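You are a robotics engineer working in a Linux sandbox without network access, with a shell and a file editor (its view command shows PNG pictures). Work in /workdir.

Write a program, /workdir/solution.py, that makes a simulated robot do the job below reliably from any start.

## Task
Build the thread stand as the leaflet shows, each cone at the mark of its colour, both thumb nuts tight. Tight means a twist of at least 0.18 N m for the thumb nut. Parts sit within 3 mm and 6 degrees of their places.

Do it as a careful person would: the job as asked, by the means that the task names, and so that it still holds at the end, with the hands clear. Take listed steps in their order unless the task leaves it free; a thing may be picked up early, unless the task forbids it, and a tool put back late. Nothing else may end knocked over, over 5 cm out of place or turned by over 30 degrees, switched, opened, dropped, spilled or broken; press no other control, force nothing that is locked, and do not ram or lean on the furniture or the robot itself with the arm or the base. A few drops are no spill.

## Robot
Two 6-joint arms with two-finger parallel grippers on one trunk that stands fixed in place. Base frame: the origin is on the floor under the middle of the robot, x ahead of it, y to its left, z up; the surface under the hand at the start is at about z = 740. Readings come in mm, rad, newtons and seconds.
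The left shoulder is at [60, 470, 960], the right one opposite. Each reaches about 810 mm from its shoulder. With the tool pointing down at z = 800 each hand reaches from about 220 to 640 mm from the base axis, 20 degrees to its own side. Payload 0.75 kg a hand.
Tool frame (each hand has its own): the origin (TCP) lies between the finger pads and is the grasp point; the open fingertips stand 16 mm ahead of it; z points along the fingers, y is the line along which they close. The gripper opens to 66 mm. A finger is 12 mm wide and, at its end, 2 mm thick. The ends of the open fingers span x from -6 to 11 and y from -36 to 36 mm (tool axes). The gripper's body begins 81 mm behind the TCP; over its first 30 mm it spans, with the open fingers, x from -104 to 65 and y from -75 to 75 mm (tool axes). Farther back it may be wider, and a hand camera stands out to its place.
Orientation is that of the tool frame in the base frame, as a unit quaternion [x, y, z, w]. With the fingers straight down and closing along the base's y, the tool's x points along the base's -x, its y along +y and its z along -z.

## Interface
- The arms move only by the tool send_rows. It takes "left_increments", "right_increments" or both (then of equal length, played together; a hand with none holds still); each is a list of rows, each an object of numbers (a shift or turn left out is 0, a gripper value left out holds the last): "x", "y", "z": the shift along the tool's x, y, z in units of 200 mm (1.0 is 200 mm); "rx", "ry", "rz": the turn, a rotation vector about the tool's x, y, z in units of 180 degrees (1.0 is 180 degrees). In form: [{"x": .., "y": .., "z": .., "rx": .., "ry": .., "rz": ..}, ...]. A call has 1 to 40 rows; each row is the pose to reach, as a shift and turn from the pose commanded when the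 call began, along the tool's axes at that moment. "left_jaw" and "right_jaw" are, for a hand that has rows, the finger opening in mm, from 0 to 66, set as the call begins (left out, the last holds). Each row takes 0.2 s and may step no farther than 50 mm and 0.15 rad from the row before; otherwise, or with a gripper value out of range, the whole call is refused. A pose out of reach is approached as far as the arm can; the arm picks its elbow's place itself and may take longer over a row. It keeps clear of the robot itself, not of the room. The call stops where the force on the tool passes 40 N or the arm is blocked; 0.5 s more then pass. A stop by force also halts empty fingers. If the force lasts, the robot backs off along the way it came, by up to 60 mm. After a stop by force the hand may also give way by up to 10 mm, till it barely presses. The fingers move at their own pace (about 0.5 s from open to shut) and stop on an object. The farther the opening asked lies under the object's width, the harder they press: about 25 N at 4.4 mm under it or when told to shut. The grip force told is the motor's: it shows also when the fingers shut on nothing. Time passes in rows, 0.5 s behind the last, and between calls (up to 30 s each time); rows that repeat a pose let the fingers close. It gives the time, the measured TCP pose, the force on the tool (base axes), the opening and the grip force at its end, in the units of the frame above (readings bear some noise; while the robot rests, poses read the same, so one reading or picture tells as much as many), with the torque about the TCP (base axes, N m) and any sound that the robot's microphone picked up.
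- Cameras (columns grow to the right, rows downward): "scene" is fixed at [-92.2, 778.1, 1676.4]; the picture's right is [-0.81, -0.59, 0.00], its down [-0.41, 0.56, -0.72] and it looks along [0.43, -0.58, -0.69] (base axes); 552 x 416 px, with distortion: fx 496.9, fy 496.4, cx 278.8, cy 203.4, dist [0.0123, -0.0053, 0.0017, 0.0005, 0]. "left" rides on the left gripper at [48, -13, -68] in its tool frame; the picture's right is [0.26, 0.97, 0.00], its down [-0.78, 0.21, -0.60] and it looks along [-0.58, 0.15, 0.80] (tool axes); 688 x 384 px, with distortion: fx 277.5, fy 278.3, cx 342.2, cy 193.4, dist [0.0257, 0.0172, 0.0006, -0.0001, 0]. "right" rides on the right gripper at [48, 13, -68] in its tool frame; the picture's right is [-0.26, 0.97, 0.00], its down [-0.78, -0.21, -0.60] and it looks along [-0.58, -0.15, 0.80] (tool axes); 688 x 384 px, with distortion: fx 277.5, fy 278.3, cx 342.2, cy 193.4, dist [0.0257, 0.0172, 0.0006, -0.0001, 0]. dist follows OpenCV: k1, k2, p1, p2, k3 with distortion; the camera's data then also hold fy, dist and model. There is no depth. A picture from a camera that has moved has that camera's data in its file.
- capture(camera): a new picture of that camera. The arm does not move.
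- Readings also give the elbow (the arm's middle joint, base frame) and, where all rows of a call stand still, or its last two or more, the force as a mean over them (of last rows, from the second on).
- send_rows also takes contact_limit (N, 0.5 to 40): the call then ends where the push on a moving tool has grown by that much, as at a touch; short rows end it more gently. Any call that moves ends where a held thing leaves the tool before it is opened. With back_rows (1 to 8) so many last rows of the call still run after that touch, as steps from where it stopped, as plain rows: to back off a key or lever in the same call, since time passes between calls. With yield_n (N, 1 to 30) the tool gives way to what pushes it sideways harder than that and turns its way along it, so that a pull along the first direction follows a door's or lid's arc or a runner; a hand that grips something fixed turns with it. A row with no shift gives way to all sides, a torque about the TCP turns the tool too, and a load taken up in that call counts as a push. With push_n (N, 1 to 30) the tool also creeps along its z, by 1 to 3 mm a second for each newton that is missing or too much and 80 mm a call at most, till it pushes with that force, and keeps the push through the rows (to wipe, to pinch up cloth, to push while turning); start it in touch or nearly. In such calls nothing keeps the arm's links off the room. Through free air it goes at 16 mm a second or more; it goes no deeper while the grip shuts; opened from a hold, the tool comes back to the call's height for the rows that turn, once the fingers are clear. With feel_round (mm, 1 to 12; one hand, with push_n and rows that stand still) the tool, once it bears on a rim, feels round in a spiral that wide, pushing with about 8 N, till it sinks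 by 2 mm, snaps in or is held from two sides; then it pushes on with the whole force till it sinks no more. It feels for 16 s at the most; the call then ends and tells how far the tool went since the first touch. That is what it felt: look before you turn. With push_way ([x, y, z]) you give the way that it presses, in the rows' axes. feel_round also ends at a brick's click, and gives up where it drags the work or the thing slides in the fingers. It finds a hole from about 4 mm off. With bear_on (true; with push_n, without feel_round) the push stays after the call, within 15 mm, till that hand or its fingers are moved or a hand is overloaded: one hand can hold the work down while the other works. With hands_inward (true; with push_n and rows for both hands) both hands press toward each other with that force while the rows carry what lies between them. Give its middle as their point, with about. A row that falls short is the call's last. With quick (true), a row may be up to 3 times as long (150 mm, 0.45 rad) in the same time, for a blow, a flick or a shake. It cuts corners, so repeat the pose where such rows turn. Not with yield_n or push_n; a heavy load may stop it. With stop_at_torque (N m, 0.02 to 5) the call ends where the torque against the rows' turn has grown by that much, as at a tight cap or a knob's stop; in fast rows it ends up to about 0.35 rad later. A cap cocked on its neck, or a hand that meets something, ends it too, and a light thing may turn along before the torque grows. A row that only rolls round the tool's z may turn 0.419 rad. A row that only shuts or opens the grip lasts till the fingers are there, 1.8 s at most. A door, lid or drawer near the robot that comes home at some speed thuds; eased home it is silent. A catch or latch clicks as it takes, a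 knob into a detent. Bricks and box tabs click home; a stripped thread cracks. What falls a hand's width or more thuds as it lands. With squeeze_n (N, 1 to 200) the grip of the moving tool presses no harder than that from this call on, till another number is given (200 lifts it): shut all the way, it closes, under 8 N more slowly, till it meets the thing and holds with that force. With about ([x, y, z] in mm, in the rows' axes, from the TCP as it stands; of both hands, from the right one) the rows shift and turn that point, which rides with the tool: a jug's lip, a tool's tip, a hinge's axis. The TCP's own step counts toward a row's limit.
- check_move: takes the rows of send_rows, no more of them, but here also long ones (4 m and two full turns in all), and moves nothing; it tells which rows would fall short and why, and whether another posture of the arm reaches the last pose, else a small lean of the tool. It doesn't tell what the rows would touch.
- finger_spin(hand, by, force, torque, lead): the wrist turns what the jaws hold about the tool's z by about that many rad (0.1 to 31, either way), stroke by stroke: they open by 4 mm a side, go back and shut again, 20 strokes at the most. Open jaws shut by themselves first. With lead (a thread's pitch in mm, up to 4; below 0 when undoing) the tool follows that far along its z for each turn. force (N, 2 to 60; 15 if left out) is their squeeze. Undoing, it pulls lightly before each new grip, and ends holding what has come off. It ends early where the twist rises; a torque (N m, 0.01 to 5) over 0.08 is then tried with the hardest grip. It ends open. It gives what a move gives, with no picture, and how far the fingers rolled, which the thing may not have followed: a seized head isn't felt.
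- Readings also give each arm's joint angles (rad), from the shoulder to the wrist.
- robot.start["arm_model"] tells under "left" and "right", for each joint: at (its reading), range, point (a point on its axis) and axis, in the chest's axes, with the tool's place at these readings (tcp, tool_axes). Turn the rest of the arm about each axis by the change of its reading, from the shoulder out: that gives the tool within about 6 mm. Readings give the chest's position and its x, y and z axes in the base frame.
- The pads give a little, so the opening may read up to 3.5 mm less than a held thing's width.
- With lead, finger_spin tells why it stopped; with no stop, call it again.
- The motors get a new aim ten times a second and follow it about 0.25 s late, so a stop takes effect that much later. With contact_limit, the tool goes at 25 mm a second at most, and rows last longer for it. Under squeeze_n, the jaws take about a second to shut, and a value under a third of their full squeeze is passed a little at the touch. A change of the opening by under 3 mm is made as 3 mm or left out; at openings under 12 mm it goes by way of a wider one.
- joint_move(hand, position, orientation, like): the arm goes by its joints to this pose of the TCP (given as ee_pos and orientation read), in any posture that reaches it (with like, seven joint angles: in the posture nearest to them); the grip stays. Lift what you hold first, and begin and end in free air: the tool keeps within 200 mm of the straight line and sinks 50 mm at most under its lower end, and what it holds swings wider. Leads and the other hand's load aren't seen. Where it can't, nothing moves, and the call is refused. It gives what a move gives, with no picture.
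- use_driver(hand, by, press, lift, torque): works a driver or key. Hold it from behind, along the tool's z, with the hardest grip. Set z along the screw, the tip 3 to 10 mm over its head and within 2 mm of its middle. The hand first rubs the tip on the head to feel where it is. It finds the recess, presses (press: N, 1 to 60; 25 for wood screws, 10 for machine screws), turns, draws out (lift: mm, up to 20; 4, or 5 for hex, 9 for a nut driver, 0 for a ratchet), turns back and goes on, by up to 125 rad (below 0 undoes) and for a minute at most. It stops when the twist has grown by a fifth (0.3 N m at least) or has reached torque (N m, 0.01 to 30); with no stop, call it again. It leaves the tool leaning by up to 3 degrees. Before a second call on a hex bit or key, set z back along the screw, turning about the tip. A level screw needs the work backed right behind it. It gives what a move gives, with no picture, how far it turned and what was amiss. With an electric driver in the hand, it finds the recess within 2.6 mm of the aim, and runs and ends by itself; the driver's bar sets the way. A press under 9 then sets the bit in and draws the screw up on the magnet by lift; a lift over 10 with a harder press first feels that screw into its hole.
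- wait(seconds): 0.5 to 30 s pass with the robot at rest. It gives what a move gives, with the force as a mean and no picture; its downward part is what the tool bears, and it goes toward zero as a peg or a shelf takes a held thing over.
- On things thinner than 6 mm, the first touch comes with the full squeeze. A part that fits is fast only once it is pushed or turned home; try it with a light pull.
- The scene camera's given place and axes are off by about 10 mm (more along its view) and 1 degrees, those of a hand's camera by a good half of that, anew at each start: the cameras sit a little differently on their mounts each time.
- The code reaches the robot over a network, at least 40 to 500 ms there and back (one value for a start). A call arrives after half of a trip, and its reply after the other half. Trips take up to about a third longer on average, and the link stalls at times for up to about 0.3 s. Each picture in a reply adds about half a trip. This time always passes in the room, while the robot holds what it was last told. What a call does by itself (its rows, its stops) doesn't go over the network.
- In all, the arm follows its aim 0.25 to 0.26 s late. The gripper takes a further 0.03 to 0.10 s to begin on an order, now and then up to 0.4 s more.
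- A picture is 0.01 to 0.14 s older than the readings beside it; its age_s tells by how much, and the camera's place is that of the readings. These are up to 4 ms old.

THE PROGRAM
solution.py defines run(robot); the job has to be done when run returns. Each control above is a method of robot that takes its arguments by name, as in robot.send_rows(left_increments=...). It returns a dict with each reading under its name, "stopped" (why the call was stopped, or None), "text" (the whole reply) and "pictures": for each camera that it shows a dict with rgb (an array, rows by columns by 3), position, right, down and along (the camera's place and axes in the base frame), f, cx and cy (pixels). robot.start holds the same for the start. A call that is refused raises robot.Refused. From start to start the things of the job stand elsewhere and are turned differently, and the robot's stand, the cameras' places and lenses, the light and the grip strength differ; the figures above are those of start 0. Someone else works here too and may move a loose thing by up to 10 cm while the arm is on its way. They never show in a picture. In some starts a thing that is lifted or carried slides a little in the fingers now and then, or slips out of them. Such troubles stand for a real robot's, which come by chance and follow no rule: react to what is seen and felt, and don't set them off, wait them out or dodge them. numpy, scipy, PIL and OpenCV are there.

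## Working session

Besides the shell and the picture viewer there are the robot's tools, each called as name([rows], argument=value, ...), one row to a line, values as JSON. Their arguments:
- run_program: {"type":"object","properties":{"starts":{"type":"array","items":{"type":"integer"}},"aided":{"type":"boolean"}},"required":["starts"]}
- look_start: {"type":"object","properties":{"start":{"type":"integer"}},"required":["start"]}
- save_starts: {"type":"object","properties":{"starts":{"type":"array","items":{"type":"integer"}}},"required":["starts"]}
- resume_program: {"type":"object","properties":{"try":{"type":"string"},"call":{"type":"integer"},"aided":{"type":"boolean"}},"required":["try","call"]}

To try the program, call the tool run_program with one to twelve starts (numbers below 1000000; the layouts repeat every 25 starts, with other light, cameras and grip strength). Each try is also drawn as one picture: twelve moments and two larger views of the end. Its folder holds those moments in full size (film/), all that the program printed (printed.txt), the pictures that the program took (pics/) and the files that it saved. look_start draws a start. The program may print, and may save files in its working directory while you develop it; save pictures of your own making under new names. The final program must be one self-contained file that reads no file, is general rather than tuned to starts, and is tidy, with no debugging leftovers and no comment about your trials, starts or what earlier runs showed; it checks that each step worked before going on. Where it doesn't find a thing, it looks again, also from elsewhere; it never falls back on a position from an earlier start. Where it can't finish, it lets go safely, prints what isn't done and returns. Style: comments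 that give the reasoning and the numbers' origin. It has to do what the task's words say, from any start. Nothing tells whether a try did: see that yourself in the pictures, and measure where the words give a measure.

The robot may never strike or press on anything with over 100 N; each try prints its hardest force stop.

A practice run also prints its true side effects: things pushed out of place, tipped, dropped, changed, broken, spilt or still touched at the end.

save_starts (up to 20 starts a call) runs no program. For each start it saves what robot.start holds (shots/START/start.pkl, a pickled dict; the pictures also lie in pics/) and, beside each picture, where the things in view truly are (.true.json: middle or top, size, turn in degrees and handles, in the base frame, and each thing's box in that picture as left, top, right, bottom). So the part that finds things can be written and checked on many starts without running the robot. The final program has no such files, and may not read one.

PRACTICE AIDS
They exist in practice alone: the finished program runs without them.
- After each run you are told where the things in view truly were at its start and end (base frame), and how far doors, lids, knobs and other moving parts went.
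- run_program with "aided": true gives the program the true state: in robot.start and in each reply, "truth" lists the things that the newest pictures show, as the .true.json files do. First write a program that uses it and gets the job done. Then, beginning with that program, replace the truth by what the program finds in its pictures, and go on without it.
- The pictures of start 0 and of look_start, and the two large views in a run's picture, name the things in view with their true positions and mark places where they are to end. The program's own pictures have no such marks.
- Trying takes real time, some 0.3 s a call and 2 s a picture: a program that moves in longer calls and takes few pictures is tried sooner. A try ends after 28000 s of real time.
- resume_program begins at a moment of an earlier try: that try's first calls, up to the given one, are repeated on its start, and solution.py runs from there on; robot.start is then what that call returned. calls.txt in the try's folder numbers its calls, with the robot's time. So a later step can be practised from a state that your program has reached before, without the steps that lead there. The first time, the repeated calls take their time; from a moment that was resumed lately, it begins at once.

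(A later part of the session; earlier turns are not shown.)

```bash
cd /workdir && cat src/f_world.py
```

```text
# ----------------------------------------------------------------------------
# The parts, and keeping track of them with the hands' cameras.
# ----------------------------------------------------------------------------

class Kind:
    """What the parts of one kind share.  turns: how many turns about z leave it the same.
    patch: the colour, height and half sizes (or radius) by which it is found.  lies: the
    tilts (degrees, from its shape) at which it can come to rest on the bench after a fall."""

    def __init__(self, name, count, shape, turns, patch=(None,), lies=()):
        self.name, self.count, self.shape, self.patch, self.lies = name, count, shape, patch, lies
        self.turns = standing(0, 0, 0, np.arange(turns) * 2 * np.pi / turns)
        self.round = turns == ROUND
        self.corners = shape.corners()
        points = np.vstack([self.corners] + [edge[0] for edge in shape.parts])
        self.outline = points[np.unique(np.round(points / 16), axis=0, return_index=True)[1]]
        self.radius, self.low, self.high = np.hypot(points[:, 0], points[:, 1]).max(), points.min(0), points.max(0)
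        self.middle, self.size = (self.low + self.high) / 2, np.linalg.norm(self.high - self.low)
        points = self.low + (self.high - self.low) * qmc.Halton(3, scramble=False).random(1500)
        self.body = points[shape.distance(points) < 0][:70]

    def level(self, shift):
        """The covariance of such a part that stands level and may be this far off."""
        return spread(shift, 0.05, 0.03, 0 if self.round else shift / max(self.radius, 30) / DEG)

    def askew(self, shift):
        """The covariance of such a part that lies anyhow, if its ends may be this far off."""
        x, y, z = np.maximum(self.high - self.middle, 20)
        deviations = shift / np.array([1, 1, 1, max(y, z), max(x, z), np.inf if self.round else max(x, y)])
        carry = adjoint(pose(self.middle))
        return carry @ np.diag(deviations ** 2) @ carry.T

    def slip(self, pinch):
        """The covariance of how such a part may slip in fingers that pinch it at this pose.  It
        slides and swings between the pads; only a round one can also tip across them."""
        across = 2.5 if self.round else 0.6
        deviations = np.array([3.0, 0.5, 3.0, across * DEG, 6.0 * DEG, across * DEG])
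        return adjoint(pinch) @ np.diag(deviations ** 2) @ adjoint(pinch).T

    def lowest(self, T):
        return apply(T, self.corners)[..., 2].min(-1)

    def lying(self, x, y, yaw, tilt):
        """Poses in which such a part touches the bench with this tilt, its middle over x, y."""
        T = standing(x, y, 0, yaw) @ pose(R=turn(1, tilt)) @ pose(-self.middle)
        return raised(T, TABLE_Z - self.lowest(T))

    def restings(self, x, y):
        """All the poses in which such a part may come to rest with its middle over x, y."""
        yaws = np.arange(ROUND) * 2 * np.pi / ROUND
        return np.vstack([self.lying(x, y, yaws if tilt % 180 else yaws[:ROUND // len(self.turns)], tilt * DEG)
                          for tilt in self.lies])

    def apart(self, A, B):
        """How far two poses differ at the worst corner, but for turns that leave the part the same."""
        return np.linalg.norm(apply(A @ self.turns, self.corners) - apply(B, self.corners), axis=-1).max(1).min()


ROUND = 24      # a round part is tried in steps of 15 degrees
FOOT = Kind("foot", 1, foot_shape(), 1, ("white", PLATE_TOP, 58, 205))
CONE = Kind("cone", 3, cone_shape(), ROUND, ("green", 8, 42), (0, 99, 45))
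RACK = Kind("post rack", 1, rack_shape(), 2, ("dark", 12, 52, 22))
POST = Kind("post", 2, post_shape(), 4, ("white",), (0, 90))
BAR = Kind("bar", 1, bar_shape(), 2, ("white", REST_TOP + BAR_TOP, 12, 202), (0,))
RESTS = Kind("bar rest", 1, rests_shape(), 2)
DISH = Kind("dish", 3, dish_shape(), ROUND, ("white", 7, 53), (0,))
HOLDER = Kind("holder", 3, holder_shape(), ROUND, ("dark", 15, 14), (0, 98, 180))
NUT = Kind("thumb nut", 2, nut_shape(), ROUND, ("dark", 12, 13.5), (0, 90, 180, 46))
LEAFLET = Kind("leaflet", 1, leaflet_shape(), 1)
SURROUNDINGS, TRUNK = surroundings_shape(), trunk_shape()

# Parts are searched for on the whole bench between its front edge and the wall.
CELL = 3.0
BENCH_X, BENCH_Y = np.meshgrid(np.arange(215, 830, CELL), np.arange(-430, 650, CELL), indexing="ij")
# A part in view has 0.6 to 1 of its edges found, clutter about 0.2, and a nut taken for a holder 0.5.
UNSEEN, SEEN, SURE = 0.27, 0.42, 0.62
FINGER_NOISE = np.diag([1.2, 0.6, 1.8, 0.016, 0.016, 0.016]) ** 2      # their rounded edges are vague
POST_PLAY = spread(0.5, 0.2, 0.7, 1.5)                                  # in a slot or socket
LIFT, RACK_LIFT = 25.0, 40.0
# Slides (mm) and swings (degrees) in the fingers are tried in steps that one fit can bridge.
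SLIDES, SWINGS = range(-12, 25, 6), (-12, 0, 12)
# The colour marks on the foot's front: the middle line of each, and their height.
MARKS, MARK_HEIGHT = [polyline([(-58, y - 14, 9.3), (-58, y + 14, 9.3)], 8) for y in SPINDLES], 8.0
# Points all over the work place, from the leaflet's lower edge.
WORK_PLACE = np.array(list(itertools.product(np.arange(BENCH_FRONT + 25, 100, 35), np.arange(-420, 480, 35), [12])))


class Part(Frame):
    def __init__(self, belief, kind):
        super().__init__(belief, None, np.eye(4), spread())
        self.kind, self.lost, self.place = kind, True, None
        self.strayed = False        # whether it has ever left its place unseen
        self.slack = spread()       # how it may move unnoticed where it now is
        self.lift = 0.0             # how far it has to go straight up to be free
        self.colours = []           # views of its coloured spots: number, size in the picture, colour

    def rest(self, parent, local, covariance, slack, lift):
        if self.place:
            self.place.part, self.place.done, self.place = None, False, None
        self.put(parent, local, covariance)
        self.slack, self.lift, self.lost = slack, lift, False

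    def stand(self, T, covariance):
        self.rest(None, T, covariance, self.kind.level(3.0), LIFT)

    def held_at(self, local):
        """Takes the part to have this pose in the fingers of the arm that it rides on."""
        self.local, self.slack = local, self.kind.slip(inverse(local) @ pose(self.parent.pinch))

    @property
    def fallen(self):
        return tilt_of(self.pose) > 25 * DEG

    def colour(self, spot=0):
        """The median of the three largest views of a spot; None if it has not been seen."""
        views = sorted((view for view in self.colours if view[0] == spot), key=lambda view: view[1])[-3:]
        return np.median([view[2] for view in views], 0) if views else None


class Shot:
    """A picture of one hand's camera, with the state of the arms at that time."""

    def __init__(self, arm, q, view):
        self.arm, self.q, self.gap, self.view = arm, q, arm.gap, view
        self.other_arm = arm.other.spheres(arm.other.q, arm.other.gap)
        self.fits, self.missed = {}, []

    def mask_fingers(self):
        covered, g = np.zeros_like(self.view.clear), self.gap / 2
        corners = np.array([(-1.8, g, 16), (8.1, g, 16), (8.1, g + 1.9, 16), (15.6, g + 19, -23),
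                            (16.6, g + 60, -24), (-32, g + 90, -60), (-32, g + 8, -66), (-1.8, g, 16)])
        for way in (1, -1):
            uv = self.view.pixels(apply(inverse(self.arm.camera.local), polyline(corners * (1, way, 1), 12)))
            cv2.fillPoly(covered, [np.clip(uv, -3000, 3000).round().astype(np.int32)], 1)
        self.view.clear = 1 - cv2.dilate(covered, np.ones((9, 9), np.uint8))

    @property
    def camera(self):
        return self.arm.tool(self.q) @ self.arm.camera.local

    def expect(self, frame):
        """A frame's pose as the camera has it, its twist for each error of the filter,
        and the covariances of that twist: by the readings' noise alone, and in all."""
        tool = self.arm.locate(self.q)
        (camera, own), (T, J) = self.arm.camera.locate(tool), tool if frame is self.arm else frame.locate()
        T = inverse(camera) @ T
        H = J - adjoint(inverse(T)) @ own
        carry = adjoint(inverse(self.arm.camera.local @ T))
        noise = FINGER_NOISE if frame is self.arm else carry @ READING_NOISE @ carry.T * (not frame.rides_on(self.arm))
        return T, H, noise, H @ frame.belief.covariance @ H.T + noise

    def absorb(self, frame, fit):
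        T, H, noise, _ = self.expect(frame)
        frame.belief.update(H, fit.information, fit.pull_from(T), noise)
        self.fits[frame] = fit

    def hidden(self, points, parts):
        """Whether these parts or the other arm hide points given in the camera's frame."""
        camera = self.camera
        centres, radii = apply(inverse(camera), self.other_arm[0]), self.other_arm[1]
        ahead = unit(points) @ centres.T
        along = np.clip(ahead, 0, np.linalg.norm(points, axis=1)[:, None])
        hidden = ((centres * centres).sum(1) - along * (2 * ahead - along) < radii ** 2).any(1)
        for part in parts:
            back = inverse(part.pose) @ camera
            hidden |= part.kind.shape.hides(back[:3, 3], apply(back, points), 0.8)
        return hidden

    def plain(self, points, parts):
        """Whether these points of the room are in plain view."""
        points = apply(inverse(self.camera), points)
        return (points[:, 2] > 30) & self.view.shows(self.view.pixels(points)) & ~self.hidden(points, parts)

    def would_show(self, part, others):
        """Whether a part would be plain to see: near, and hardly hidden by others, whose outlines are not exact."""
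        points = apply(part.pose, part.kind.body)
        points = points[self.plain(points, []) & (np.linalg.norm(points - self.camera[:3, 3], axis=1) < 400)]
        return len(points) > 12 and self.plain(points, others).mean() > 0.7

    def measure(self, kind, T, covariance, parts):
        """Fits a kind of part near T (camera frame), where these parts don't hide it."""
        fit = self.view.fit(kind.shape, T, covariance, lambda points: self.hidden(points, parts))
        return fit if fit and fit.amount >= 5 else None

    def likeness(self, colour, parts):
        """For each pixel: how much it has this colour, judged against the wooden top (so whatever
        the light), and whether it can tell, being clear of the fingers and these parts."""
        rgb = self.view.rgb + 2
        red, green, blue = rgb[::4, ::4].reshape(-1, 3).T
        wooden = (abs(blue / red - 0.53) < 0.19) & (abs(green / red - 0.77) < 0.15) & (red > 60)
        wood = np.median(np.c_[red, green, blue][wooden], 0) if wooden.sum() > 50 else (180, 145, 100)
        red, green, blue = np.moveaxis(rgb / wood, -1, 0)
        light = np.maximum(red, green)
        # In grain and shadow the wood keeps its blue at 0.76 to 1.1 of its red, and its light over 0.42.
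        vivid = np.maximum(green - 1.5 * red, 0.76 - blue / red) / 0.1
        score = {"white": np.minimum((blue - 1.2) / 0.3, (red - 0.8) / 0.2), "green": (green - 1.5 * red) / 0.2,
                 "dark": (0.58 - light) / 0.2, "vivid": vivid, "deep": np.maximum(vivid, (0.5 - light) / 0.1),
                 "strange": np.max([blue / red - 1.1, 0.76 - blue / red, 0.42 - light], 0) / 0.1}[colour]
        clear = self.view.without(self.hidden(1500 * self.view.rays(), parts))
        return (np.dstack([np.clip(score, 0, 1), np.ones_like(score)]) * clear).astype(np.float32)


class Tally:
    """The likenesses of several shots, to be looked up at points of the room."""

    def __init__(self, likenesses):
        self.layers = [(inverse(shot.camera), shot.view, image) for shot, image in likenesses.items()]

    def at(self, points):
        """How many of the shots show the colour at each point, and how many can tell."""
        total = 0
        for back, view, image in self.layers:
            seen = apply(back, points)
            total = total + sample(image, np.where(seen[..., 2:] > 30, view.pixels(seen), -9), cv2.BORDER_CONSTANT)
        return np.moveaxis(total, -1, 0)


def bench_plane(level):
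    return np.dstack([BENCH_X, BENCH_Y, np.full_like(BENCH_X, TABLE_Z + level)])


def peaks(rating, bench, least, apart):
    """The cells of the bench's grid with the highest ratings, one by one, leaving out the neighbours' places."""
    points = apply(inverse(bench), bench_plane(10).reshape(-1, 3))
    rating = rating * ((SURROUNDINGS.distance(points) > 0) & (points[:, 0] > BENCH_FRONT)).reshape(rating.shape)
    while rating.max() > least:
        cell = np.unravel_index(rating.argmax(), rating.shape)
        yield cell
        rating[np.hypot(BENCH_X - BENCH_X[cell], BENCH_Y - BENCH_Y[cell]) < apart] = 0


def patches(shots, kind, parts, bench, count):
    """The likeliest poses of a kind on the bench, by its colour patch in these shots.
    Each shot is laid on the plane of the patch, where all views of it coincide."""
    colour, level, *size = kind.patch
    total, views = Tally({shot: shot.likeness(colour, parts) for shot in shots}).at(bench_plane(level))
    maps = total / np.maximum(views, 1), np.minimum(views, 1)
    half = int((np.linalg.norm(size) + 20) / CELL)
    offsets = np.dstack(np.mgrid[-half:half + 1, -half:half + 1]) * CELL
    yaws = DEG * (np.zeros(1) if kind.round else np.arange(-90, 90, 8) if kind is RACK else np.arange(-42, 43, 1.5))
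    ratings = np.zeros((len(yaws), *BENCH_X.shape), np.float32)
    for rating, yaw in zip(ratings, yaws):
        x, y = np.moveaxis(np.abs(offsets @ turn(2, yaw)[:2, :2]), -1, 0)
        beyond = np.hypot(x, y) - size[0] if kind.round else np.maximum(x - size[0], y - size[1])
        for sign, mask in ((1, beyond < 0), (-1, (beyond > 6) & (beyond < 18))):      # the patch, a band round it
            kernel = (mask / mask.sum()).astype(np.float32)
            amount, shown = (cv2.filter2D(m, -1, kernel, borderType=cv2.BORDER_CONSTANT) for m in maps)
            rating += sign * amount / np.maximum(shown, 0.4)
    cells = itertools.islice(peaks(ratings.max(0), bench, 0.3, 1.8 * min(size)), count)
    return [standing(BENCH_X[cell], BENCH_Y[cell], TABLE_Z + REST_TOP * (kind is BAR), yaws[ratings.argmax(0)[cell]])
            for cell in cells]


class World:
    """Both arms and all parts.  A part is lost until a picture has shown it."""

    def __init__(self, robot):
        self.belief = Belief()
        self.left, self.right = self.arms = [Arm(robot, side, self.belief) for side in ("left", "right")]
        self.left.other, self.right.other = self.right, self.left
        kinds = FOOT, CONE, RACK, POST, BAR, RESTS, DISH, HOLDER, NUT, LEAFLET
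        self.parts = [Part(self.belief, kind) for kind in kinds for _ in range(kind.count)]
        self.foot, self.rack, self.bar, self.rests, self.leaflet = (
            self.of(kind)[0] for kind in (FOOT, RACK, BAR, RESTS, LEAFLET))
        self.leaflet.stand(standing(650, 105, TABLE_Z), spread(60, yaw=1.5))    # where the search for it begins
        self.probe = Frame(self.belief, None, np.eye(4), spread())      # stands in for a part being tried
        self.open_view = {}                                             # each camera's view past open fingers
        self.odds = np.ones(len(WORK_PLACE))                            # of finding a lost part at each point
        self.trail = []                                                 # the last shots since a part was lost

    def of(self, kind):
        return [part for part in self.parts if part.kind is kind]

    def lost(self):
        return [part for part in self.parts if part.lost]

    def known(self, but=()):
        return [part for part in self.parts if not any(part.rides_on(other) for other in [*self.lost(), *but])]

    def shoot(self, arm, fingers=False):
        shot = Shot(arm, arm.q, View(arm.robot.capture(camera=arm.side)["pictures"][arm.side]))
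        if fingers:         # they tell how the camera sits on the hand
            T, _, _, covariance = shot.expect(arm)
            fit = shot.view.fit(fingers_shape(shot.gap), T, covariance)
            if fit and fit.support > 0.55:
                shot.absorb(arm, fit)
        shot.mask_fingers()
        self.open_view.setdefault(arm, shot.view)
        return shot

    def match(self, shot, part):
        """Whether the shot shows the part about where it is believed; None if it can't tell."""
        others = [other for other in self.known() if other is not part]
        T, _, _, tight = shot.expect(part)
        fit = shot.measure(part.kind, T, tight + part.slack / 25, others)
        if part.parent in self.arms and not (fit and fit.support > 0.9):
            fit = self.catch_up(shot, part, fit, others)
            T, _, _, tight = shot.expect(part)
        elif fit and fit.support < SURE:
            wide = shot.measure(part.kind, T, tight + part.slack, others)
            fit = wide if wide and wide.support > fit.support + 0.08 else fit
        if fit is None or fit.support < SEEN:
            return False if fit and fit.support < UNSEEN and fit.amount > 9 else None
        if fit.evidence(T, tight + part.slack) > fit.evidence(T, tight) + 2:       # it has moved
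            part.loosen(part.slack)
        shot.absorb(part, fit)
        self.note_colours(shot, part, others)
        return True

    def catch_up(self, shot, part, fit, others, rounds=2):
        """A load may have slid or swung in the fingers by more than one fit can follow.  It is tried
        from several such poses and taken to one that explains clearly more edges, if any: the
        farther off, the more.  Gives the best fit."""
        (T, _, _, tight), pinch, start = shot.expect(part), part.parent.pinch, part.local
        down, least, best = unit(-part.parent.pose[2, :3] * (1, 0, 1)), max(fit.merit if fit else 0, 0) + 0.8, None
        for slide, swing in itertools.product(SLIDES, SWINGS):
            local = pose(pinch, turn(1, swing * DEG)) @ pose(slide * down - pinch) @ start
            trial = shot.measure(part.kind, T @ inverse(start) @ local, tight + part.slack, others)
            if trial and trial.support > SURE:
                way = untwist(inverse(T) @ trial.pose)
                merit = trial.merit - 0.1 * np.sqrt(way @ np.linalg.solve(part.slack, way))
                if merit > least:
                    fit, least, best = trial, merit, local
        if best is None:
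            return fit
        part.held_at(best)
        part.loosen(part.slack)
        return self.catch_up(shot, part, fit, others, rounds - 1) if rounds > 1 else fit

    def note_colours(self, shot, part, others):
        """Notes the colour of a cone's thread, or of each mark on the foot's front."""
        T = shot.expect(part)[0]
        eye = inverse(T)[:3, 3]
        if part.kind is FOOT:
            spots, across = MARKS, MARK_HEIGHT * UP
        elif part.kind is CONE:
            out = unit(eye * (1, 1, 0))
            spots, across = [23.4 * out + polyline([55 * UP, 115 * UP], 8)], 20 * np.cross(UP, out)
        else:
            return
        for number, spot in enumerate(spots):
            uv = shot.view.pixels(apply(T, spot))
            sides = np.array([uv[-1] - uv[0], shot.view.pixels(apply(T, spot[4] + across)) - uv[4]])
            size = abs(np.linalg.det(sides)) / np.linalg.norm(sides, axis=1).max()      # its narrow side, in px
            clear = shot.plain(apply(part.pose, spot), others) & ~part.kind.shape.hides(eye, spot, -0.4)
            if size > 6.5 and clear.sum() > 5:      # narrower, it takes on the colours beside it
                part.colours.append((number, size, np.median(shot.view.colours(uv[clear]), 0) * shot.view.gain))

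    def confirm(self, shots, kind, T, covariance):
        """How well the shots bear out a part near T, with the best shot and its fit."""
        self.probe.put(None, T, covariance)
        others, fits = [part for part in self.known() if kind is not FOOT or part is not self.foot], []
        for shot in shots:
            seen, _, _, wide = shot.expect(self.probe)
            fits.append((shot, shot.measure(kind, seen, wide, others)))
        fits = [(shot, fit) for shot, fit in fits if fit]
        if not fits:
            return 0, None, None
        support = np.average([fit.support for _, fit in fits], weights=[fit.amount for _, fit in fits])
        return support, *max(fits, key=lambda pair: (pair[1].support - UNSEEN) * pair[1].amount)

    def anchor(self, shots):
        """An arm's first pictures may be centimetres off.  The foot, found by its colour in
        the shot that shows it best, ties that arm to the other."""
        trials = [(*self.confirm([shot], FOOT, T, FOOT.level(5)), T)
                  for shot in shots for T in patches([shot], FOOT, [], self.leaflet.pose, 1)]
        trials = [trial for trial in trials if trial[0] > SURE and trial[2].amount > 25]
        if not trials:
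            raise Trouble(f"the {shots[0].arm.side} camera does not show the foot")
        _, shot, fit, T = max(trials, key=lambda trial: trial[2].merit)
        if self.foot.lost:
            self.foot.stand(T, FOOT.level(40))
        shot.absorb(self.foot, fit)

    def chart(self, shots):
        """Finds the parts in shots of both arms, and with them where each arm truly is."""
        for shot in shots:
            shot.mask_fingers()     # anew, now that the cameras' mounts are known better
        for arm in self.arms:
            self.anchor([shot for shot in shots if shot.arm is arm])
        for shot in shots:
            self.match(shot, self.foot)
            self.match(shot, self.leaflet)
        if not any(self.leaflet in shot.fits for shot in shots):
            raise Trouble("the leaflet, which marks the work place, is not seen")
        self.find(shots)
        self.refilter(shots)
        for arm in self.arms:
            fits = [shot.fits[self.foot] for shot in shots if shot.arm is arm and self.foot in shot.fits]
            if sum(fit.merit > 2.5 for fit in fits) < 2:
                raise Trouble(f"the {arm.side} camera's pictures of the foot do not agree")

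    def find(self, shots):
        """Searches the shots for lost parts that stand as at the start, the large ones
        first: they hide the rest.  One that may have fallen is left to a closer search."""
        for kinds in ([FOOT], [CONE], [RACK], [POST], [BAR], [DISH], [HOLDER, NUT]):
            lost = [part for part in self.lost()
                    if part.kind in kinds and (part.kind in (FOOT, RACK, POST) or not part.strayed)]
            if not lost or kinds == [POST] and self.rack.lost:
                continue
            if kinds == [POST]:
                poses, covariance = [self.rack.pose @ pose((x, 0, RACK_FLOOR)) for x in RACK_SLOTS], 3 * POST_PLAY
            else:
                poses = patches(shots, kinds[0], self.known(), self.leaflet.pose, len(lost) + 2)
                covariance = kinds[0].level(5)
            trials = [max(((*self.confirm(shots, kind, T, covariance), kind, T) for kind in kinds),
                          key=lambda trial: trial[0]) for T in poses]
            trials = [trial for trial in trials if trial[0] > (SURE if NUT in kinds else SEEN)]
            for _, best, fit, kind, T in sorted(trials, key=lambda trial: (UNSEEN - trial[0]) * trial[2].amount ** 0.5):
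                part = next((part for part in lost if part.lost and part.kind is kind), None)
                rivals = [other for other in self.known() if other.kind in kinds]
                if part and all(np.linalg.norm((other.pose - T)[:3, 3]) > 1.5 * kind.radius for other in rivals):
                    self.restore(part, T)
                    best.absorb(part, fit)
                    for shot in shots:
                        if shot is not best:
                            self.match(shot, part)
        for shot in shots if self.lost() else []:
            points = apply(self.leaflet.pose, WORK_PLACE)
            near = np.linalg.norm(points - shot.camera[:3, 3], axis=1) < 450
            self.odds[near & shot.plain(points, self.known())] *= 0.3

    def lose(self, part):
        """A part that has gone is most likely within 10 cm of where it was."""
        part.stand(part.pose, spread())
        part.lost, part.strayed, part.colours, self.trail = True, True, part.colours * (part is self.foot), []
        away = np.linalg.norm((apply(self.leaflet.pose, WORK_PLACE) - part.pose[:3, 3])[:, :2], axis=1)
        self.odds = np.maximum(self.odds, 1 + 30 * np.exp(-(away / 110) ** 2))

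    def restore(self, part, T):
        part.stand(T, part.kind.level(20))
        if part.kind is POST:
            part.rest(self.rack, inverse(self.rack.pose) @ T, POST_PLAY, POST_PLAY, RACK_LIFT)
        if part.kind is BAR:
            self.rests.stand(raised(T, -REST_TOP), spread())

    def refilter(self, shots):
        """The first updates were made about poses that were far off.  This forgets what
        they taught, starts from where they led, and takes in all the shots anew."""
        for shot in shots:
            for part in self.known([self.rests]):
                self.match(shot, part)
        self.belief.forget()
        for shot in shots:
            for frame, fit in list(shot.fits.items()):
                shot.absorb(frame, fit)

    def look(self, arm):
        """Takes a picture and refines all that it shows.  A loose part that has gone from its
        place is lost.  While one is, it may be what hides another, unless that is far larger."""
        shot = self.shoot(arm)
        parts = sorted(self.known([self.rests]), key=lambda part: not part.rides_on(arm))
        shot.missed = [part for part in parts if self.match(shot, part) is False]
        cover = max((part.kind.size for part in self.lost()), default=0)
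        for part in shot.missed:
            if (part.parent in (None, self.rack) and part is not self.leaflet and part in self.known()
                    and part.kind.size > 2 * cover and shot.would_show(part, self.known([part]))):
                self.lose(part)
        self.find([shot])
        self.trail = self.trail[-5:] + [shot] if self.lost() else []
        return shot
```

```bash
cd /workdir && cat src/g_trace.py src/h_plan.py
```

```text
# ----------------------------------------------------------------------------
# Finding a part that has fallen, however it lies.
# ----------------------------------------------------------------------------

LIKELY, CERTAIN = 0.25, 0.55        # how well its trace is filled; how many of its edges are found


def filled(tally, points):
    """1 where all shots show something strange, 0 where none can tell, and below 0 once a third show wood."""
    strange, views = tally.at(points)
    return (3 * strange - 2 * views) / np.maximum(views, 2)


class Tracer(World):
    """What is neither wood nor a known part leaves a trace in the shots.  A lost part is first
    laid into the space that all traces share, then fitted to the edges of each shot in turn."""

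    def __init__(self, robot):
        super().__init__(robot)
        self.random = np.random.default_rng(0)

    def trace_in(self, shot, kind):
        """Like Shot.likeness.  On bare wood all that is strange counts.  Against the grey mat and the white
        parts only a deep colour does, or white against the mat; before the bench only a vivid colour."""
        camera = inverse(self.leaflet.pose) @ shot.camera
        eye, rays = camera[:3, 3], shot.view.rays() @ camera[:3, :3].T
        ground = eye + rays * (eye[2] - 1) / np.maximum(-rays[:, 2:], 0.01)
        before = ground[:, 0] < BENCH_FRONT + 6
        foreign, known = before | SURROUNDINGS.hides(eye, ground, 0), self.known()
        own = (shot.likeness("white", known) if kind.patch[0] == "white" else
               shot.likeness("deep", [part for part in known if part.kind.patch[0] != "white"]))
        trace = np.maximum(shot.likeness("strange", known) * shot.view.without(foreign | (ground[:, 1] < MAT_EDGE)),
                           own[..., :1] * shot.view.without(foreign))
        return np.maximum(trace, shot.likeness("vivid", known)[..., :1] * shot.view.without(~before) * (kind is CONE))

    def lay_in(self, tally, kind, x, y):
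        """The poses near x, y that fill the trace best, with their scores.  Each way
        in which the part may lie is improved on its own, by random nudges."""
        T = kind.restings(x, y)
        sizes = np.r_[(kind.high - kind.middle) + 12, 0.5, 0.5, 0.5]
        for generation in range(24):
            shape = (len(T), 30)
            nudges = (sizes * self.random.standard_normal((*shape, 6)) * (self.random.random((*shape, 6)) < 0.4)
                      * 0.03 ** self.random.random((*shape, 1)))
            nudges[:, 0] = 0
            pivots = self.random.choice(kind.body, shape)
            turns = Rotation.from_rotvec(nudges[..., 3:].reshape(-1, 3)).as_matrix().reshape(*shape, 3, 3)
            trials = T[:, None] @ pose(pivots + nudges[..., :3], turns) @ pose(-pivots)
            heights = kind.lowest(trials) - TABLE_Z     # it most likely touches the bench
            aloft = np.maximum(heights, -20 * (kind is CONE)) * (np.arange(shape[1]) % 2 == 0)
            trials = raised(trials, aloft - heights)
            scores = filled(tally, apply(trials, kind.body)).mean(-1) - np.abs(aloft) / 300
            order = np.argsort(-scores.max(1))[:max(12, len(T) - 3 * (generation > 3))]
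            T, scores = trials[order, scores[order].argmax(1)], scores[order].max(1)
        distinct, least = [], max(LIKELY, scores[0] - 0.25)
        for score, candidate in zip(scores, T):
            if score > least and all(kind.apart(candidate, other) > 12 for _, other in distinct):
                distinct.append((score, candidate))
        return distinct

    def bear_out(self, kind, T):
        """Fits a kind near T to the shots, the nearest first.  Gives the share of its edges
        that they all find for one pose (0 unless three show it from different sides), and that pose."""
        trial, noise, others = Frame(Belief(), None, T, kind.askew(4)), kind.askew(0.6), self.known()
        rays = {shot: apply(T, kind.middle) - shot.camera[:3, 3] for shot in self.trail}
        shots = sorted(rays, key=lambda shot: np.linalg.norm(rays[shot]))
        for shot in shots:
            seen = inverse(shot.camera) @ trial.local
            fit = shot.measure(kind, seen, trial.belief.covariance + noise, others)
            if fit and fit.support > SEEN:
                trial.belief.update(np.eye(6), fit.information, fit.pull_from(seen), noise)
        fits = {shot: shot.measure(kind, inverse(shot.camera) @ trial.local, noise, others) for shot in shots}
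        sides = [unit(rays[shot]) for shot in shots if fits[shot] and fits[shot].support > SEEN]
        if len(sides) < 3 or cdist(sides, sides).max() < 0.5:
            return 0, T
        supports, amounts = zip(*((fit.support, fit.amount) for fit in fits.values() if fit))
        return np.average(supports, weights=amounts), trial.local

    def trace(self):
        """Searches the last shots for the lost parts.  Gives the points
        of each thing that needs more looks, the likeliest first."""
        hints = []
        for part in self.lost() if self.trail else []:
            kind = part.kind
            if not kind.lies:
                continue
            tally = Tally({shot: self.trace_in(shot, kind) for shot in self.trail})
            blur = min(kind.high[:2]) / 2.5 / CELL
            rating = np.max([cv2.GaussianBlur(filled(tally, bench_plane(level)).clip(0, 1), (0, 0), blur)
                             for level in (6, 18, 32)], 0)
            cells = itertools.islice(peaks(rating, self.leaflet.pose, LIKELY, 1.5 * kind.high.max()), 3)
            laid = sorted((pair for cell in cells for pair in self.lay_in(tally, kind, BENCH_X[cell], BENCH_Y[cell])),
                          key=lambda pair: -pair[0])
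            poses = [T for _, T in laid[:10]]
            if poses and kind in (HOLDER, NUT):     # so stout that a trace hardly tells how they lie
                poses += list(kind.restings(*apply(poses[0], kind.middle)[:2]))
            support, T = max((self.bear_out(kind, T) for T in poses if len(self.trail) > 2),
                             key=lambda pair: pair[0], default=(0, None))
            if support > CERTAIN:
                self.recover(part, T)
            else:
                hints += [(score, apply(T, kind.body)) for score, T in laid]
        return [points for _, points in sorted(hints, key=lambda hint: -hint[0])]

    def recover(self, part, T):
        """Takes a lost part to be near T: level on the bench if it looks so, else askew."""
        kind, (x, y, _) = part.kind, apply(T, part.kind.middle)
        if kind.round:      # so that one of its turns has the fingers' closing line level
            T = standing(*T[:3, 3], np.arctan2(T[1, 2], T[0, 2])) @ pose(R=turn(1, tilt_of(T)))
        level = kind.lying(x, y, yaw_of(T), 0.0)
        if kind.apart(T, level) < 3.5:
            part.stand(level, kind.level(3))
        else:
            part.rest(None, T, kind.askew(2), kind.askew(3), LIFT)
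        if kind is POST and tilt_of(T) < 25 * DEG:      # it may stand in the rack or a socket
            part.lift = RACK_LIFT
        for shot in self.trail:
            self.match(shot, part)
# ----------------------------------------------------------------------------
# Planning: grips, free spots, places to look from, and ways between them.
# ----------------------------------------------------------------------------

class Hold:
    """How a kind is gripped: across this width, at one of these heights on its axis and with one of
    these leans (degrees, the best first), reach mm short of the fingertips.  A short part that
    lies against something can also be taken by its two ends, which are length apart."""

    def __init__(self, width, opening, reach, heights, leans, azimuth=0.0, lean_cost=0.1, length=None):
        self.width, self.length, self.opening = width, length, opening
        self.pinch = np.array([3.2, 0.0, 16 - reach])       # the pads' middle line is at x = 3.2
        choices = [(pose(height * UP, leaning(azimuth, lean * DEG)),
                    abs(height - heights[0]) / 25 + abs(lean - leans[0]) * lean_cost)
                   for height, lean in itertools.product(heights, leans)]
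        choices += [(pose(length / 2 * UP, turn(0, way * np.pi / 2)), 1.0) for way in (1, -1) if length]
        self.grips, self.costs = (np.array(column) for column in zip(*choices))
        self.grips = self.grips @ pose(-self.pinch)


# The hand's rail is 67 mm behind the TCP, so over a spindle the hand has to lean.
HOLDS = {DISH: Hold(21, 44, 6, [13], [30, 25, 35, 40, 45, 50]),
         HOLDER: Hold(28, 46, 6, [10], [25, 10, 15, 20, 30, 35, 40, 45, 50]),
         POST: Hold(16, 34, 12, [165, 150, 180], [35, 25, 40, 45, 50, 55, 60]),
         CONE: Hold(46.8, 66, 12, [125], [30, 20, 40, 50]),
         BAR: Hold(24, 44, 7, [4, 6.5, 9], [10, 0, 20, 30], azimuth=np.pi / 2),
         NUT: Hold(27.4, 44, 5, [12], [0, 10, 20, 30, 35, 40, 45, 50])}
# A fallen part is gripped near its centre of mass, with whatever lean its two poses call for.
LEANS = np.arange(-180, 180, 5)
FALLEN_HOLDS = {HOLDER: Hold(28, 46, 6, [10], LEANS, lean_cost=0, length=HOLDER_TOP),
                NUT: Hold(27.4, 44, 5, [12], LEANS, lean_cost=0, length=NUT_TOP),
                CONE: Hold(46.8, 66, 12, [100, 125, 75, 50], LEANS[::2], lean_cost=0),
                POST: Hold(16, 34, 3, [130, 160, 100, 190, 70, 40], LEANS[::2], lean_cost=0)}

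APPROACH = 55.0         # the hand comes and goes along its fingers, this far
NARROW, AMPLE = 4.0, 14.0       # the least clearance at a grip, and what is as good as any
TRUNK_MARGIN = 32.0     # the robot keeps its hands about this far from its trunk
TRUNK_X = 130.0         # nearer than this to the line of the shoulders, the fingers may meet their own arm
JOINT_MM = np.array([450, 450, 350, 120, 150, 80])      # about how far a radian of each joint moves the hand


def hold_for(part):
    return part.fallen and FALLEN_HOLDS.get(part.kind) or HOLDS[part.kind]


class Move:
    """A part's way to a goal: by which arm, with which tool pose in the part's frame."""

    def __init__(self, score, arm, part, grip, goal):
        self.score, self.arm, self.part, self.grip, self.goal = score, arm, part, grip, goal
        self.hold = hold_for(part)


def best_of(moves):
    return max((move for move in moves if move and move.score > -np.inf), key=lambda move: move.score, default=None)


class Planner(Tracer):
    def __init__(self, robot):
        super().__init__(robot)
        self.setbacks = 0       # since the last step was done; each makes the choices more random

    def distance(self, points, reach, but=()):
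        """From points (n x 3) to the nearest thing but the bench; parts count only within reach."""
        free = SURROUNDINGS.distance(apply(inverse(self.leaflet.pose), points))
        for part in self.parts:
            if part not in but and not (part.lost and part.parent is None):
                local = apply(inverse(part.pose), points)
                near = ((local > part.kind.low - reach) & (local < part.kind.high + reach)).all(1)
                if near.any():
                    free[near] = np.minimum(free[near], part.kind.shape.distance(local[near]))
        return free

    def clearance(self, arm, q, gap, but=(), travelling=False):
        """The arm's least distance to anything, for joint angles (..., 6).  On the
        way its load counts too, and so do the other arm and parts that may be anywhere."""
        centres, radii = arm.spheres(q, gap, travelling)
        points, radii = centres.reshape(-1, 3), np.broadcast_to(radii, centres.shape[:-1]).ravel()
        free = np.minimum(self.distance(points, 70, [*but, arm.load]), points[:, 2] - TABLE_Z) - radii
        if travelling:
            others, sizes = arm.other.spheres(arm.other.q, arm.other.gap)
            leeway = 60 if arm.other.load else 15       # with a load it is about to go down and back
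            free = np.minimum(free, (cdist(points, others) - sizes).min(1) - radii - leeway)
            free[radii == 0] = np.minimum(free, points[:, 0] - TRUNK_X)[radii == 0]
            if self.lost():     # going lower than their tops is possible, but dear
                top = TABLE_Z + max(part.kind.high[2] for part in self.lost())
                free = np.minimum(free, np.maximum(points[:, 2] - radii - top, 15))
        else:
            free[radii == 0] *= 3       # the fingertips are placed by sight, and need less room
        near = (points[:, 0] < 310) & (radii < FOREARM_RADIUS)      # hand and load; the links spring from the trunk
        free[near] = np.minimum(free[near], TRUNK.distance(points[near]) - radii[near] - TRUNK_MARGIN)
        return free.reshape(centres.shape[:-1]).min(-1)

    def rate(self, arm, kind, stands, grips, rise, but=()):
        """For parts standing at these poses (n) and these grips (m): the score of the best
        of the part's turns, and that turned grip.  The hand has to come in along its
        fingers and go up by rise, with room and well within its joints' ranges."""
        turned = kind.turns @ grips[:, None]
        T = stands[:, None, None] @ turned
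        usable = (T[..., 2, 2] < -0.3) & (np.abs(T[..., 2, 1]) < 0.62)     # from above, closing about level
        usable[usable] = in_range(arm.joints(T[usable]), 0.04)
        scores = np.where(usable, 0.0, -np.inf)
        for index in np.array_split(np.flatnonzero(scores == 0), 1 + (scores == 0).sum() // 300):
            at = T.reshape(-1, 4, 4)[index]
            q = arm.joints(np.array([at, backed(at, APPROACH / 2), backed(at, APPROACH),
                                     raised(at, rise / 2), raised(at, rise + 12)]))
            room = np.full(len(at), -np.inf)
            possible = in_range(q, 0.04).all(0)
            if possible.any():
                room[possible] = self.clearance(arm, q[:, possible], HOLDS[kind].opening, but).min(0)
            # At 0.75 rad the elbow has 23 mm of reach left, for a load that slides or a part that moves.
            strain = (20 * np.maximum(0.75 - q[..., 2], 0) + 12 * np.maximum(0.45 - q[..., 4], 0)
                      + 1.5 * np.abs(q[..., 3]) + 0.7 * np.abs(q[..., 5])).max(0)
            strain += 8 * at[:, 2, 1] ** 2      # the first finger to touch would push the part up or down
            scores.flat[index] = np.where(room > NARROW, np.minimum(room, AMPLE) - strain, -np.inf)
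        scores -= self.random.uniform(0, 1.5 * min(self.setbacks, 4), scores.shape)
        return scores.max(-1), turned[np.arange(len(grips)), scores.argmax(-1)]

    def ways_to_take(self, arm, part):
        """The score and the grip for each way to take the part from where it is."""
        scores, grips = self.rate(arm, part.kind, part.pose[None], hold_for(part).grips, part.lift)
        return scores[0], grips[0]

    def link(self, arm, part, hold, scores, stands, rise):
        """Given the scores of the ways to hold at one end of a move: for each of these
        poses at its other end, the best score of the whole move and that way's number."""
        usable = np.flatnonzero(scores > -np.inf)
        if not len(usable) or not len(stands):
            return np.full(len(stands), -np.inf), np.zeros(len(stands), int)
        there = self.rate(arm, part.kind, stands, hold.grips[usable], rise, [part])[0]
        both = 0.8 * np.minimum(there, scores[usable]) + 0.1 * (there + scores[usable]) - hold.costs[usable]
        return both.max(1), usable[both.argmax(1)]

    def moves(self, part, stands, rise):
        """For each of these poses, the best single move that takes the part there, or None."""
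        found = []
        for arm in self.arms:
            picks, grips = self.ways_to_take(arm, part)
            scores, ways = self.link(arm, part, hold_for(part), picks, stands, rise)
            found.append([Move(score, arm, part, grips[way], stand) for score, way, stand in zip(scores, ways, stands)])
        return [best_of(options) for options in zip(*found)]

    @contextlib.contextmanager
    def supposing(self, poses):
        """Plans as if the parts in this dict stood at the poses given for them."""
        real = {part: (part.parent, part.local) for part in poses}
        for part, T in poses.items():
            part.parent, part.local = None, T
        try:
            yield
        finally:
            for part in poses:
                part.parent, part.local = real[part]

    def without(self, part):
        return self.supposing({part: raised(part.pose, -500)})

    def spots(self, part, arms, count, tilt=0.0, sway=0.0):
        """Some poses in which the part has room on the bench, within reach of one arm out of each of
        these lists.  Its tilt may be larger by up to sway.  A part on its side may roll, and keeps off the edge."""
        kind = part.kind
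        points = apply(self.leaflet.pose, self.random.uniform((BENCH_FRONT, MAT_EDGE, 0), (-20, 400, 0), (9000, 3)))
        points = points[self.distance(points + 2 * UP, 70, [part]) > min(kind.high[:2]) + 5]
        for choice in arms:
            points = points[sum(np.linalg.norm(points - arm.shoulder[:3, 3], axis=1) < 760 for arm in choice)
                            + np.zeros(len(points)) > 0]
        points = points[:1500]
        yaws, sways = self.random.uniform(0, (2 * np.pi, sway), (len(points), 2)).T
        T = kind.lying(*points.T[:2], yaws, tilt + sways)
        body = apply(T, np.vstack([kind.outline, kind.body]))
        room = self.distance(body.reshape(-1, 3), 30, [part]).reshape(body.shape[:2]).min(1)
        front = apply(inverse(self.leaflet.pose), body)[..., 0].min(1) - BENCH_FRONT
        return T[(room > 9 + kind.high[2] / 40) & (front > (40 if tilt else 10 - 0.4 * kind.radius))][:count]

    def relays(self, part, goals, rise, meanwhile=(), tilt=0.0, sway=0.0):
        """Moves to free spots from which the part can go on to one of these poses, by another
        grip or the other hand, once other parts stand as the dict meanwhile has them."""
        hold = (FALLEN_HOLDS if tilt else HOLDS)[part.kind]
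        takers = [arm for arm in self.arms if self.ways_to_take(arm, part)[0].max() > -np.inf]
        with self.supposing(dict(meanwhile)):
            ways = {arm: self.rate(arm, part.kind, goals, hold.grips, rise, [part])[0].max(0) for arm in self.arms}
        givers = [arm for arm in ways if ways[arm].max() > -np.inf]
        spots = self.spots(part, [takers, givers], 200 if tilt else 120, tilt, sway)
        if not len(spots):
            return []
        x, y, _ = apply(spots, [part.kind.middle])[:, 0].T
        resting = part.kind.lying(x, y, np.arctan2(-spots[:, 0, 1], spots[:, 1, 1]), tilt)
        with self.supposing(dict(meanwhile)):
            onward = np.max([self.link(arm, part, hold, ways[arm], resting, LIFT)[0] for arm in givers], 0)
        if tilt:        # any new way of lying may help more than none
            onward = np.maximum(onward, self.random.uniform(-25, -15, len(onward)))
        moves = self.moves(part, spots[onward > -np.inf], LIFT)
        waiting = [other.pose[:2, 3] for other in self.known([part]) if other.parent is None]
        for move, score in zip(moves, onward[onward > -np.inf]):
            if move:        # the nearer the better, but the fingers will need room round the other parts too
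                crowding = max(0, part.kind.radius + 55 - cdist([move.goal[:2, 3]], waiting).min())
                away = np.linalg.norm((move.goal - part.pose)[:2, 3])
                move.score = min(move.score, score) - away / 250 - crowding / 4
        return [move for move in moves if move]

    def vantage(self, arm, points, distance, slant, along=None):
        """A free tool pose whose camera has most of these points in plain view, from about this far, looking
        about slant degrees off the vertical, and if possible along a given line.  None if there is none."""
        count, mount = 1500, arm.camera.local
        R = leaning(self.random.uniform(-np.pi, np.pi, count), self.random.normal(slant - 33, 9, count) * DEG)
        way = unit(R @ mount[:3, :3] @ (0, -0.2, 1) + self.random.normal(0, 0.2, (count, 3)))
        T = pose(np.mean(points, 0) - distance * way - R @ mount[:3, 3], R)
        q = arm.joints(T)
        usable = np.flatnonzero(in_range(q, 0.12) & (np.abs(q[:, 3]) < 1.2))[:150]
        usable = usable[self.clearance(arm, q[usable], FULL_GAP, travelling=True) > 22] if len(usable) else usable
        around = 0.06 * distance * np.vstack([np.eye(3)[:2], -np.eye(3)[:2], [0, 0, 0]])
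        fringe = (np.asarray(points)[:, None] + around).reshape(-1, 3)
        scores = [Shot(arm, q[k], self.open_view[arm]).plain(fringe, self.known()).mean()
                  - abs(np.arccos(-way[k, 2]) / DEG - slant) / 150 - np.abs(q[k] - arm.q).max() / 30 for k in usable]
        if not len(usable) or max(scores) < 0.15:
            return None
        earlier = [unit(np.mean(points, 0) - shot.camera[:3, 3]) for shot in self.trail]    # a search needs new sides
        worth = cdist(way[usable], earlier + [UP]).min(1) if along is None else np.abs(way[usable] @ along)
        return T[usable[np.argmax(np.array(scores) * (0.5 + worth.clip(0, 0.7)))]]

    def stepping_stones(self, arm, goal, least, count=900):
        """Joint angles between which a way from the arm to the goal may lead: those straight up or back from
        either end, and random ones with at least this much room, mostly higher and nearer the shoulder."""
        T = arm.tool(arm.q + np.clip(self.random.uniform(-0.25, 1.25, (count, 1)), 0, 1) * (goal - arm.q))
        scale, home = self.random.uniform(15, 150, (count, 1)), unit((arm.shoulder - T)[:, :3, 3] * (1, 1, 0))
        T = shifted(T, scale * (0.8 * self.random.standard_normal((count, 3)) + 0.5 * home + UP))
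        T[:, :3, :3] = turn(2, self.random.normal(0, scale[:, 0] / 300)) @ T[:, :3, :3]
        steps = np.array([20, 45, 80, 130, 200, 270, 340])
        ends = np.vstack([away(arm.tool(end), steps) for away in (raised, backed) for end in (arm.q, goal)])
        q, least = arm.joints(np.vstack([ends, T])), np.repeat([AMPLE, least], [len(ends), count])
        q, least = (a[in_range(q, 0.05)][:400] for a in (q, least))
        return q[self.clearance(arm, q, arm.gap, travelling=True) > least] if len(q) else q

    def route(self, arm, goal):
        """Joint angles row by row from the arm to the goal.  Where many tight stones
        only lead the search astray, it is tried again with the roomy ones."""
        for least in (AMPLE, 40, 70, 25):
            rows = self.cross(arm, np.vstack([arm.q, goal, self.stepping_stones(arm, goal, least)]))
            if rows is not None:
                return rows
        raise Trouble(f"the {arm.side} arm finds no free way")

    def cross(self, arm, nodes):
        """Rows from the first of these joint angles to the second, or None.  A lazy roadmap: the cheapest
        way over the others is checked, and costs more the closer it passes to anything."""
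        room = self.clearance(arm, nodes, arm.gap, travelling=True)
        lengths, roomy, checked = cdist(nodes * JOINT_MM, nodes * JOINT_MM), np.clip(room, 10, 90), {}
        costs = lengths + 60 + lengths ** 2 / (roomy + roomy[:, None])      # until checked, long tight legs are suspect

        def along(a, b):
            return np.linspace(nodes[a], nodes[b], int(lengths[a, b] / 10) + 2)

        def check(a, b):
            free = self.clearance(arm, along(a, b), arm.gap, travelling=True)
            gone = np.linspace(0, lengths[a, b], len(free))
            floor = np.minimum(11, np.minimum(room[a] + 0.15 * gone, room[b] + 0.15 * gone[::-1]) - 1.5)
            costs[a, b] = costs[b, a] = (np.inf if (free < floor).any()
                                         else lengths[a, b] + 60 + 1.5 * np.maximum(32 - free, 0).sum())
            checked[a, b], checked[b, a] = free, free[::-1]

        for _ in range(700):
            total, before = dijkstra(costs, indices=0, return_predecessors=True)
            if total[1] == np.inf:
                break
            way = [1]
            while way[0]:
                way.insert(0, before[way[0]])
            legs = list(zip(way, way[1:]))
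            if all(leg in checked for leg in legs):
                if all(leg in checked for leg in itertools.combinations(way, 2)):
                    return np.vstack([paced(along(a, b), lengths[a, b], checked[a, b]) for a, b in legs])
                legs = itertools.combinations(way, 2)       # a free way: now try its short cuts
            for leg in set(legs) - set(checked):
                check(*leg)
        return None


def paced(line, length, room):
    """Rows along a straight line of joint angles: slower where there is little room,
    and starting and ending gently, since the arm lags and would cut the corner."""
    marks, done, rows = np.linspace(0, length, len(line)), 0.0, []
    while done < length:
        near = room[np.abs(marks - done - 15) < 45].min()
        done += min(np.clip(near, 12, 42), 12 + 0.8 * done, 6 + 0.55 * (length - done))
        rows.append(line[0] + (line[-1] - line[0]) * min(done / length, 1))
    return np.array(rows + [line[-1]])
```

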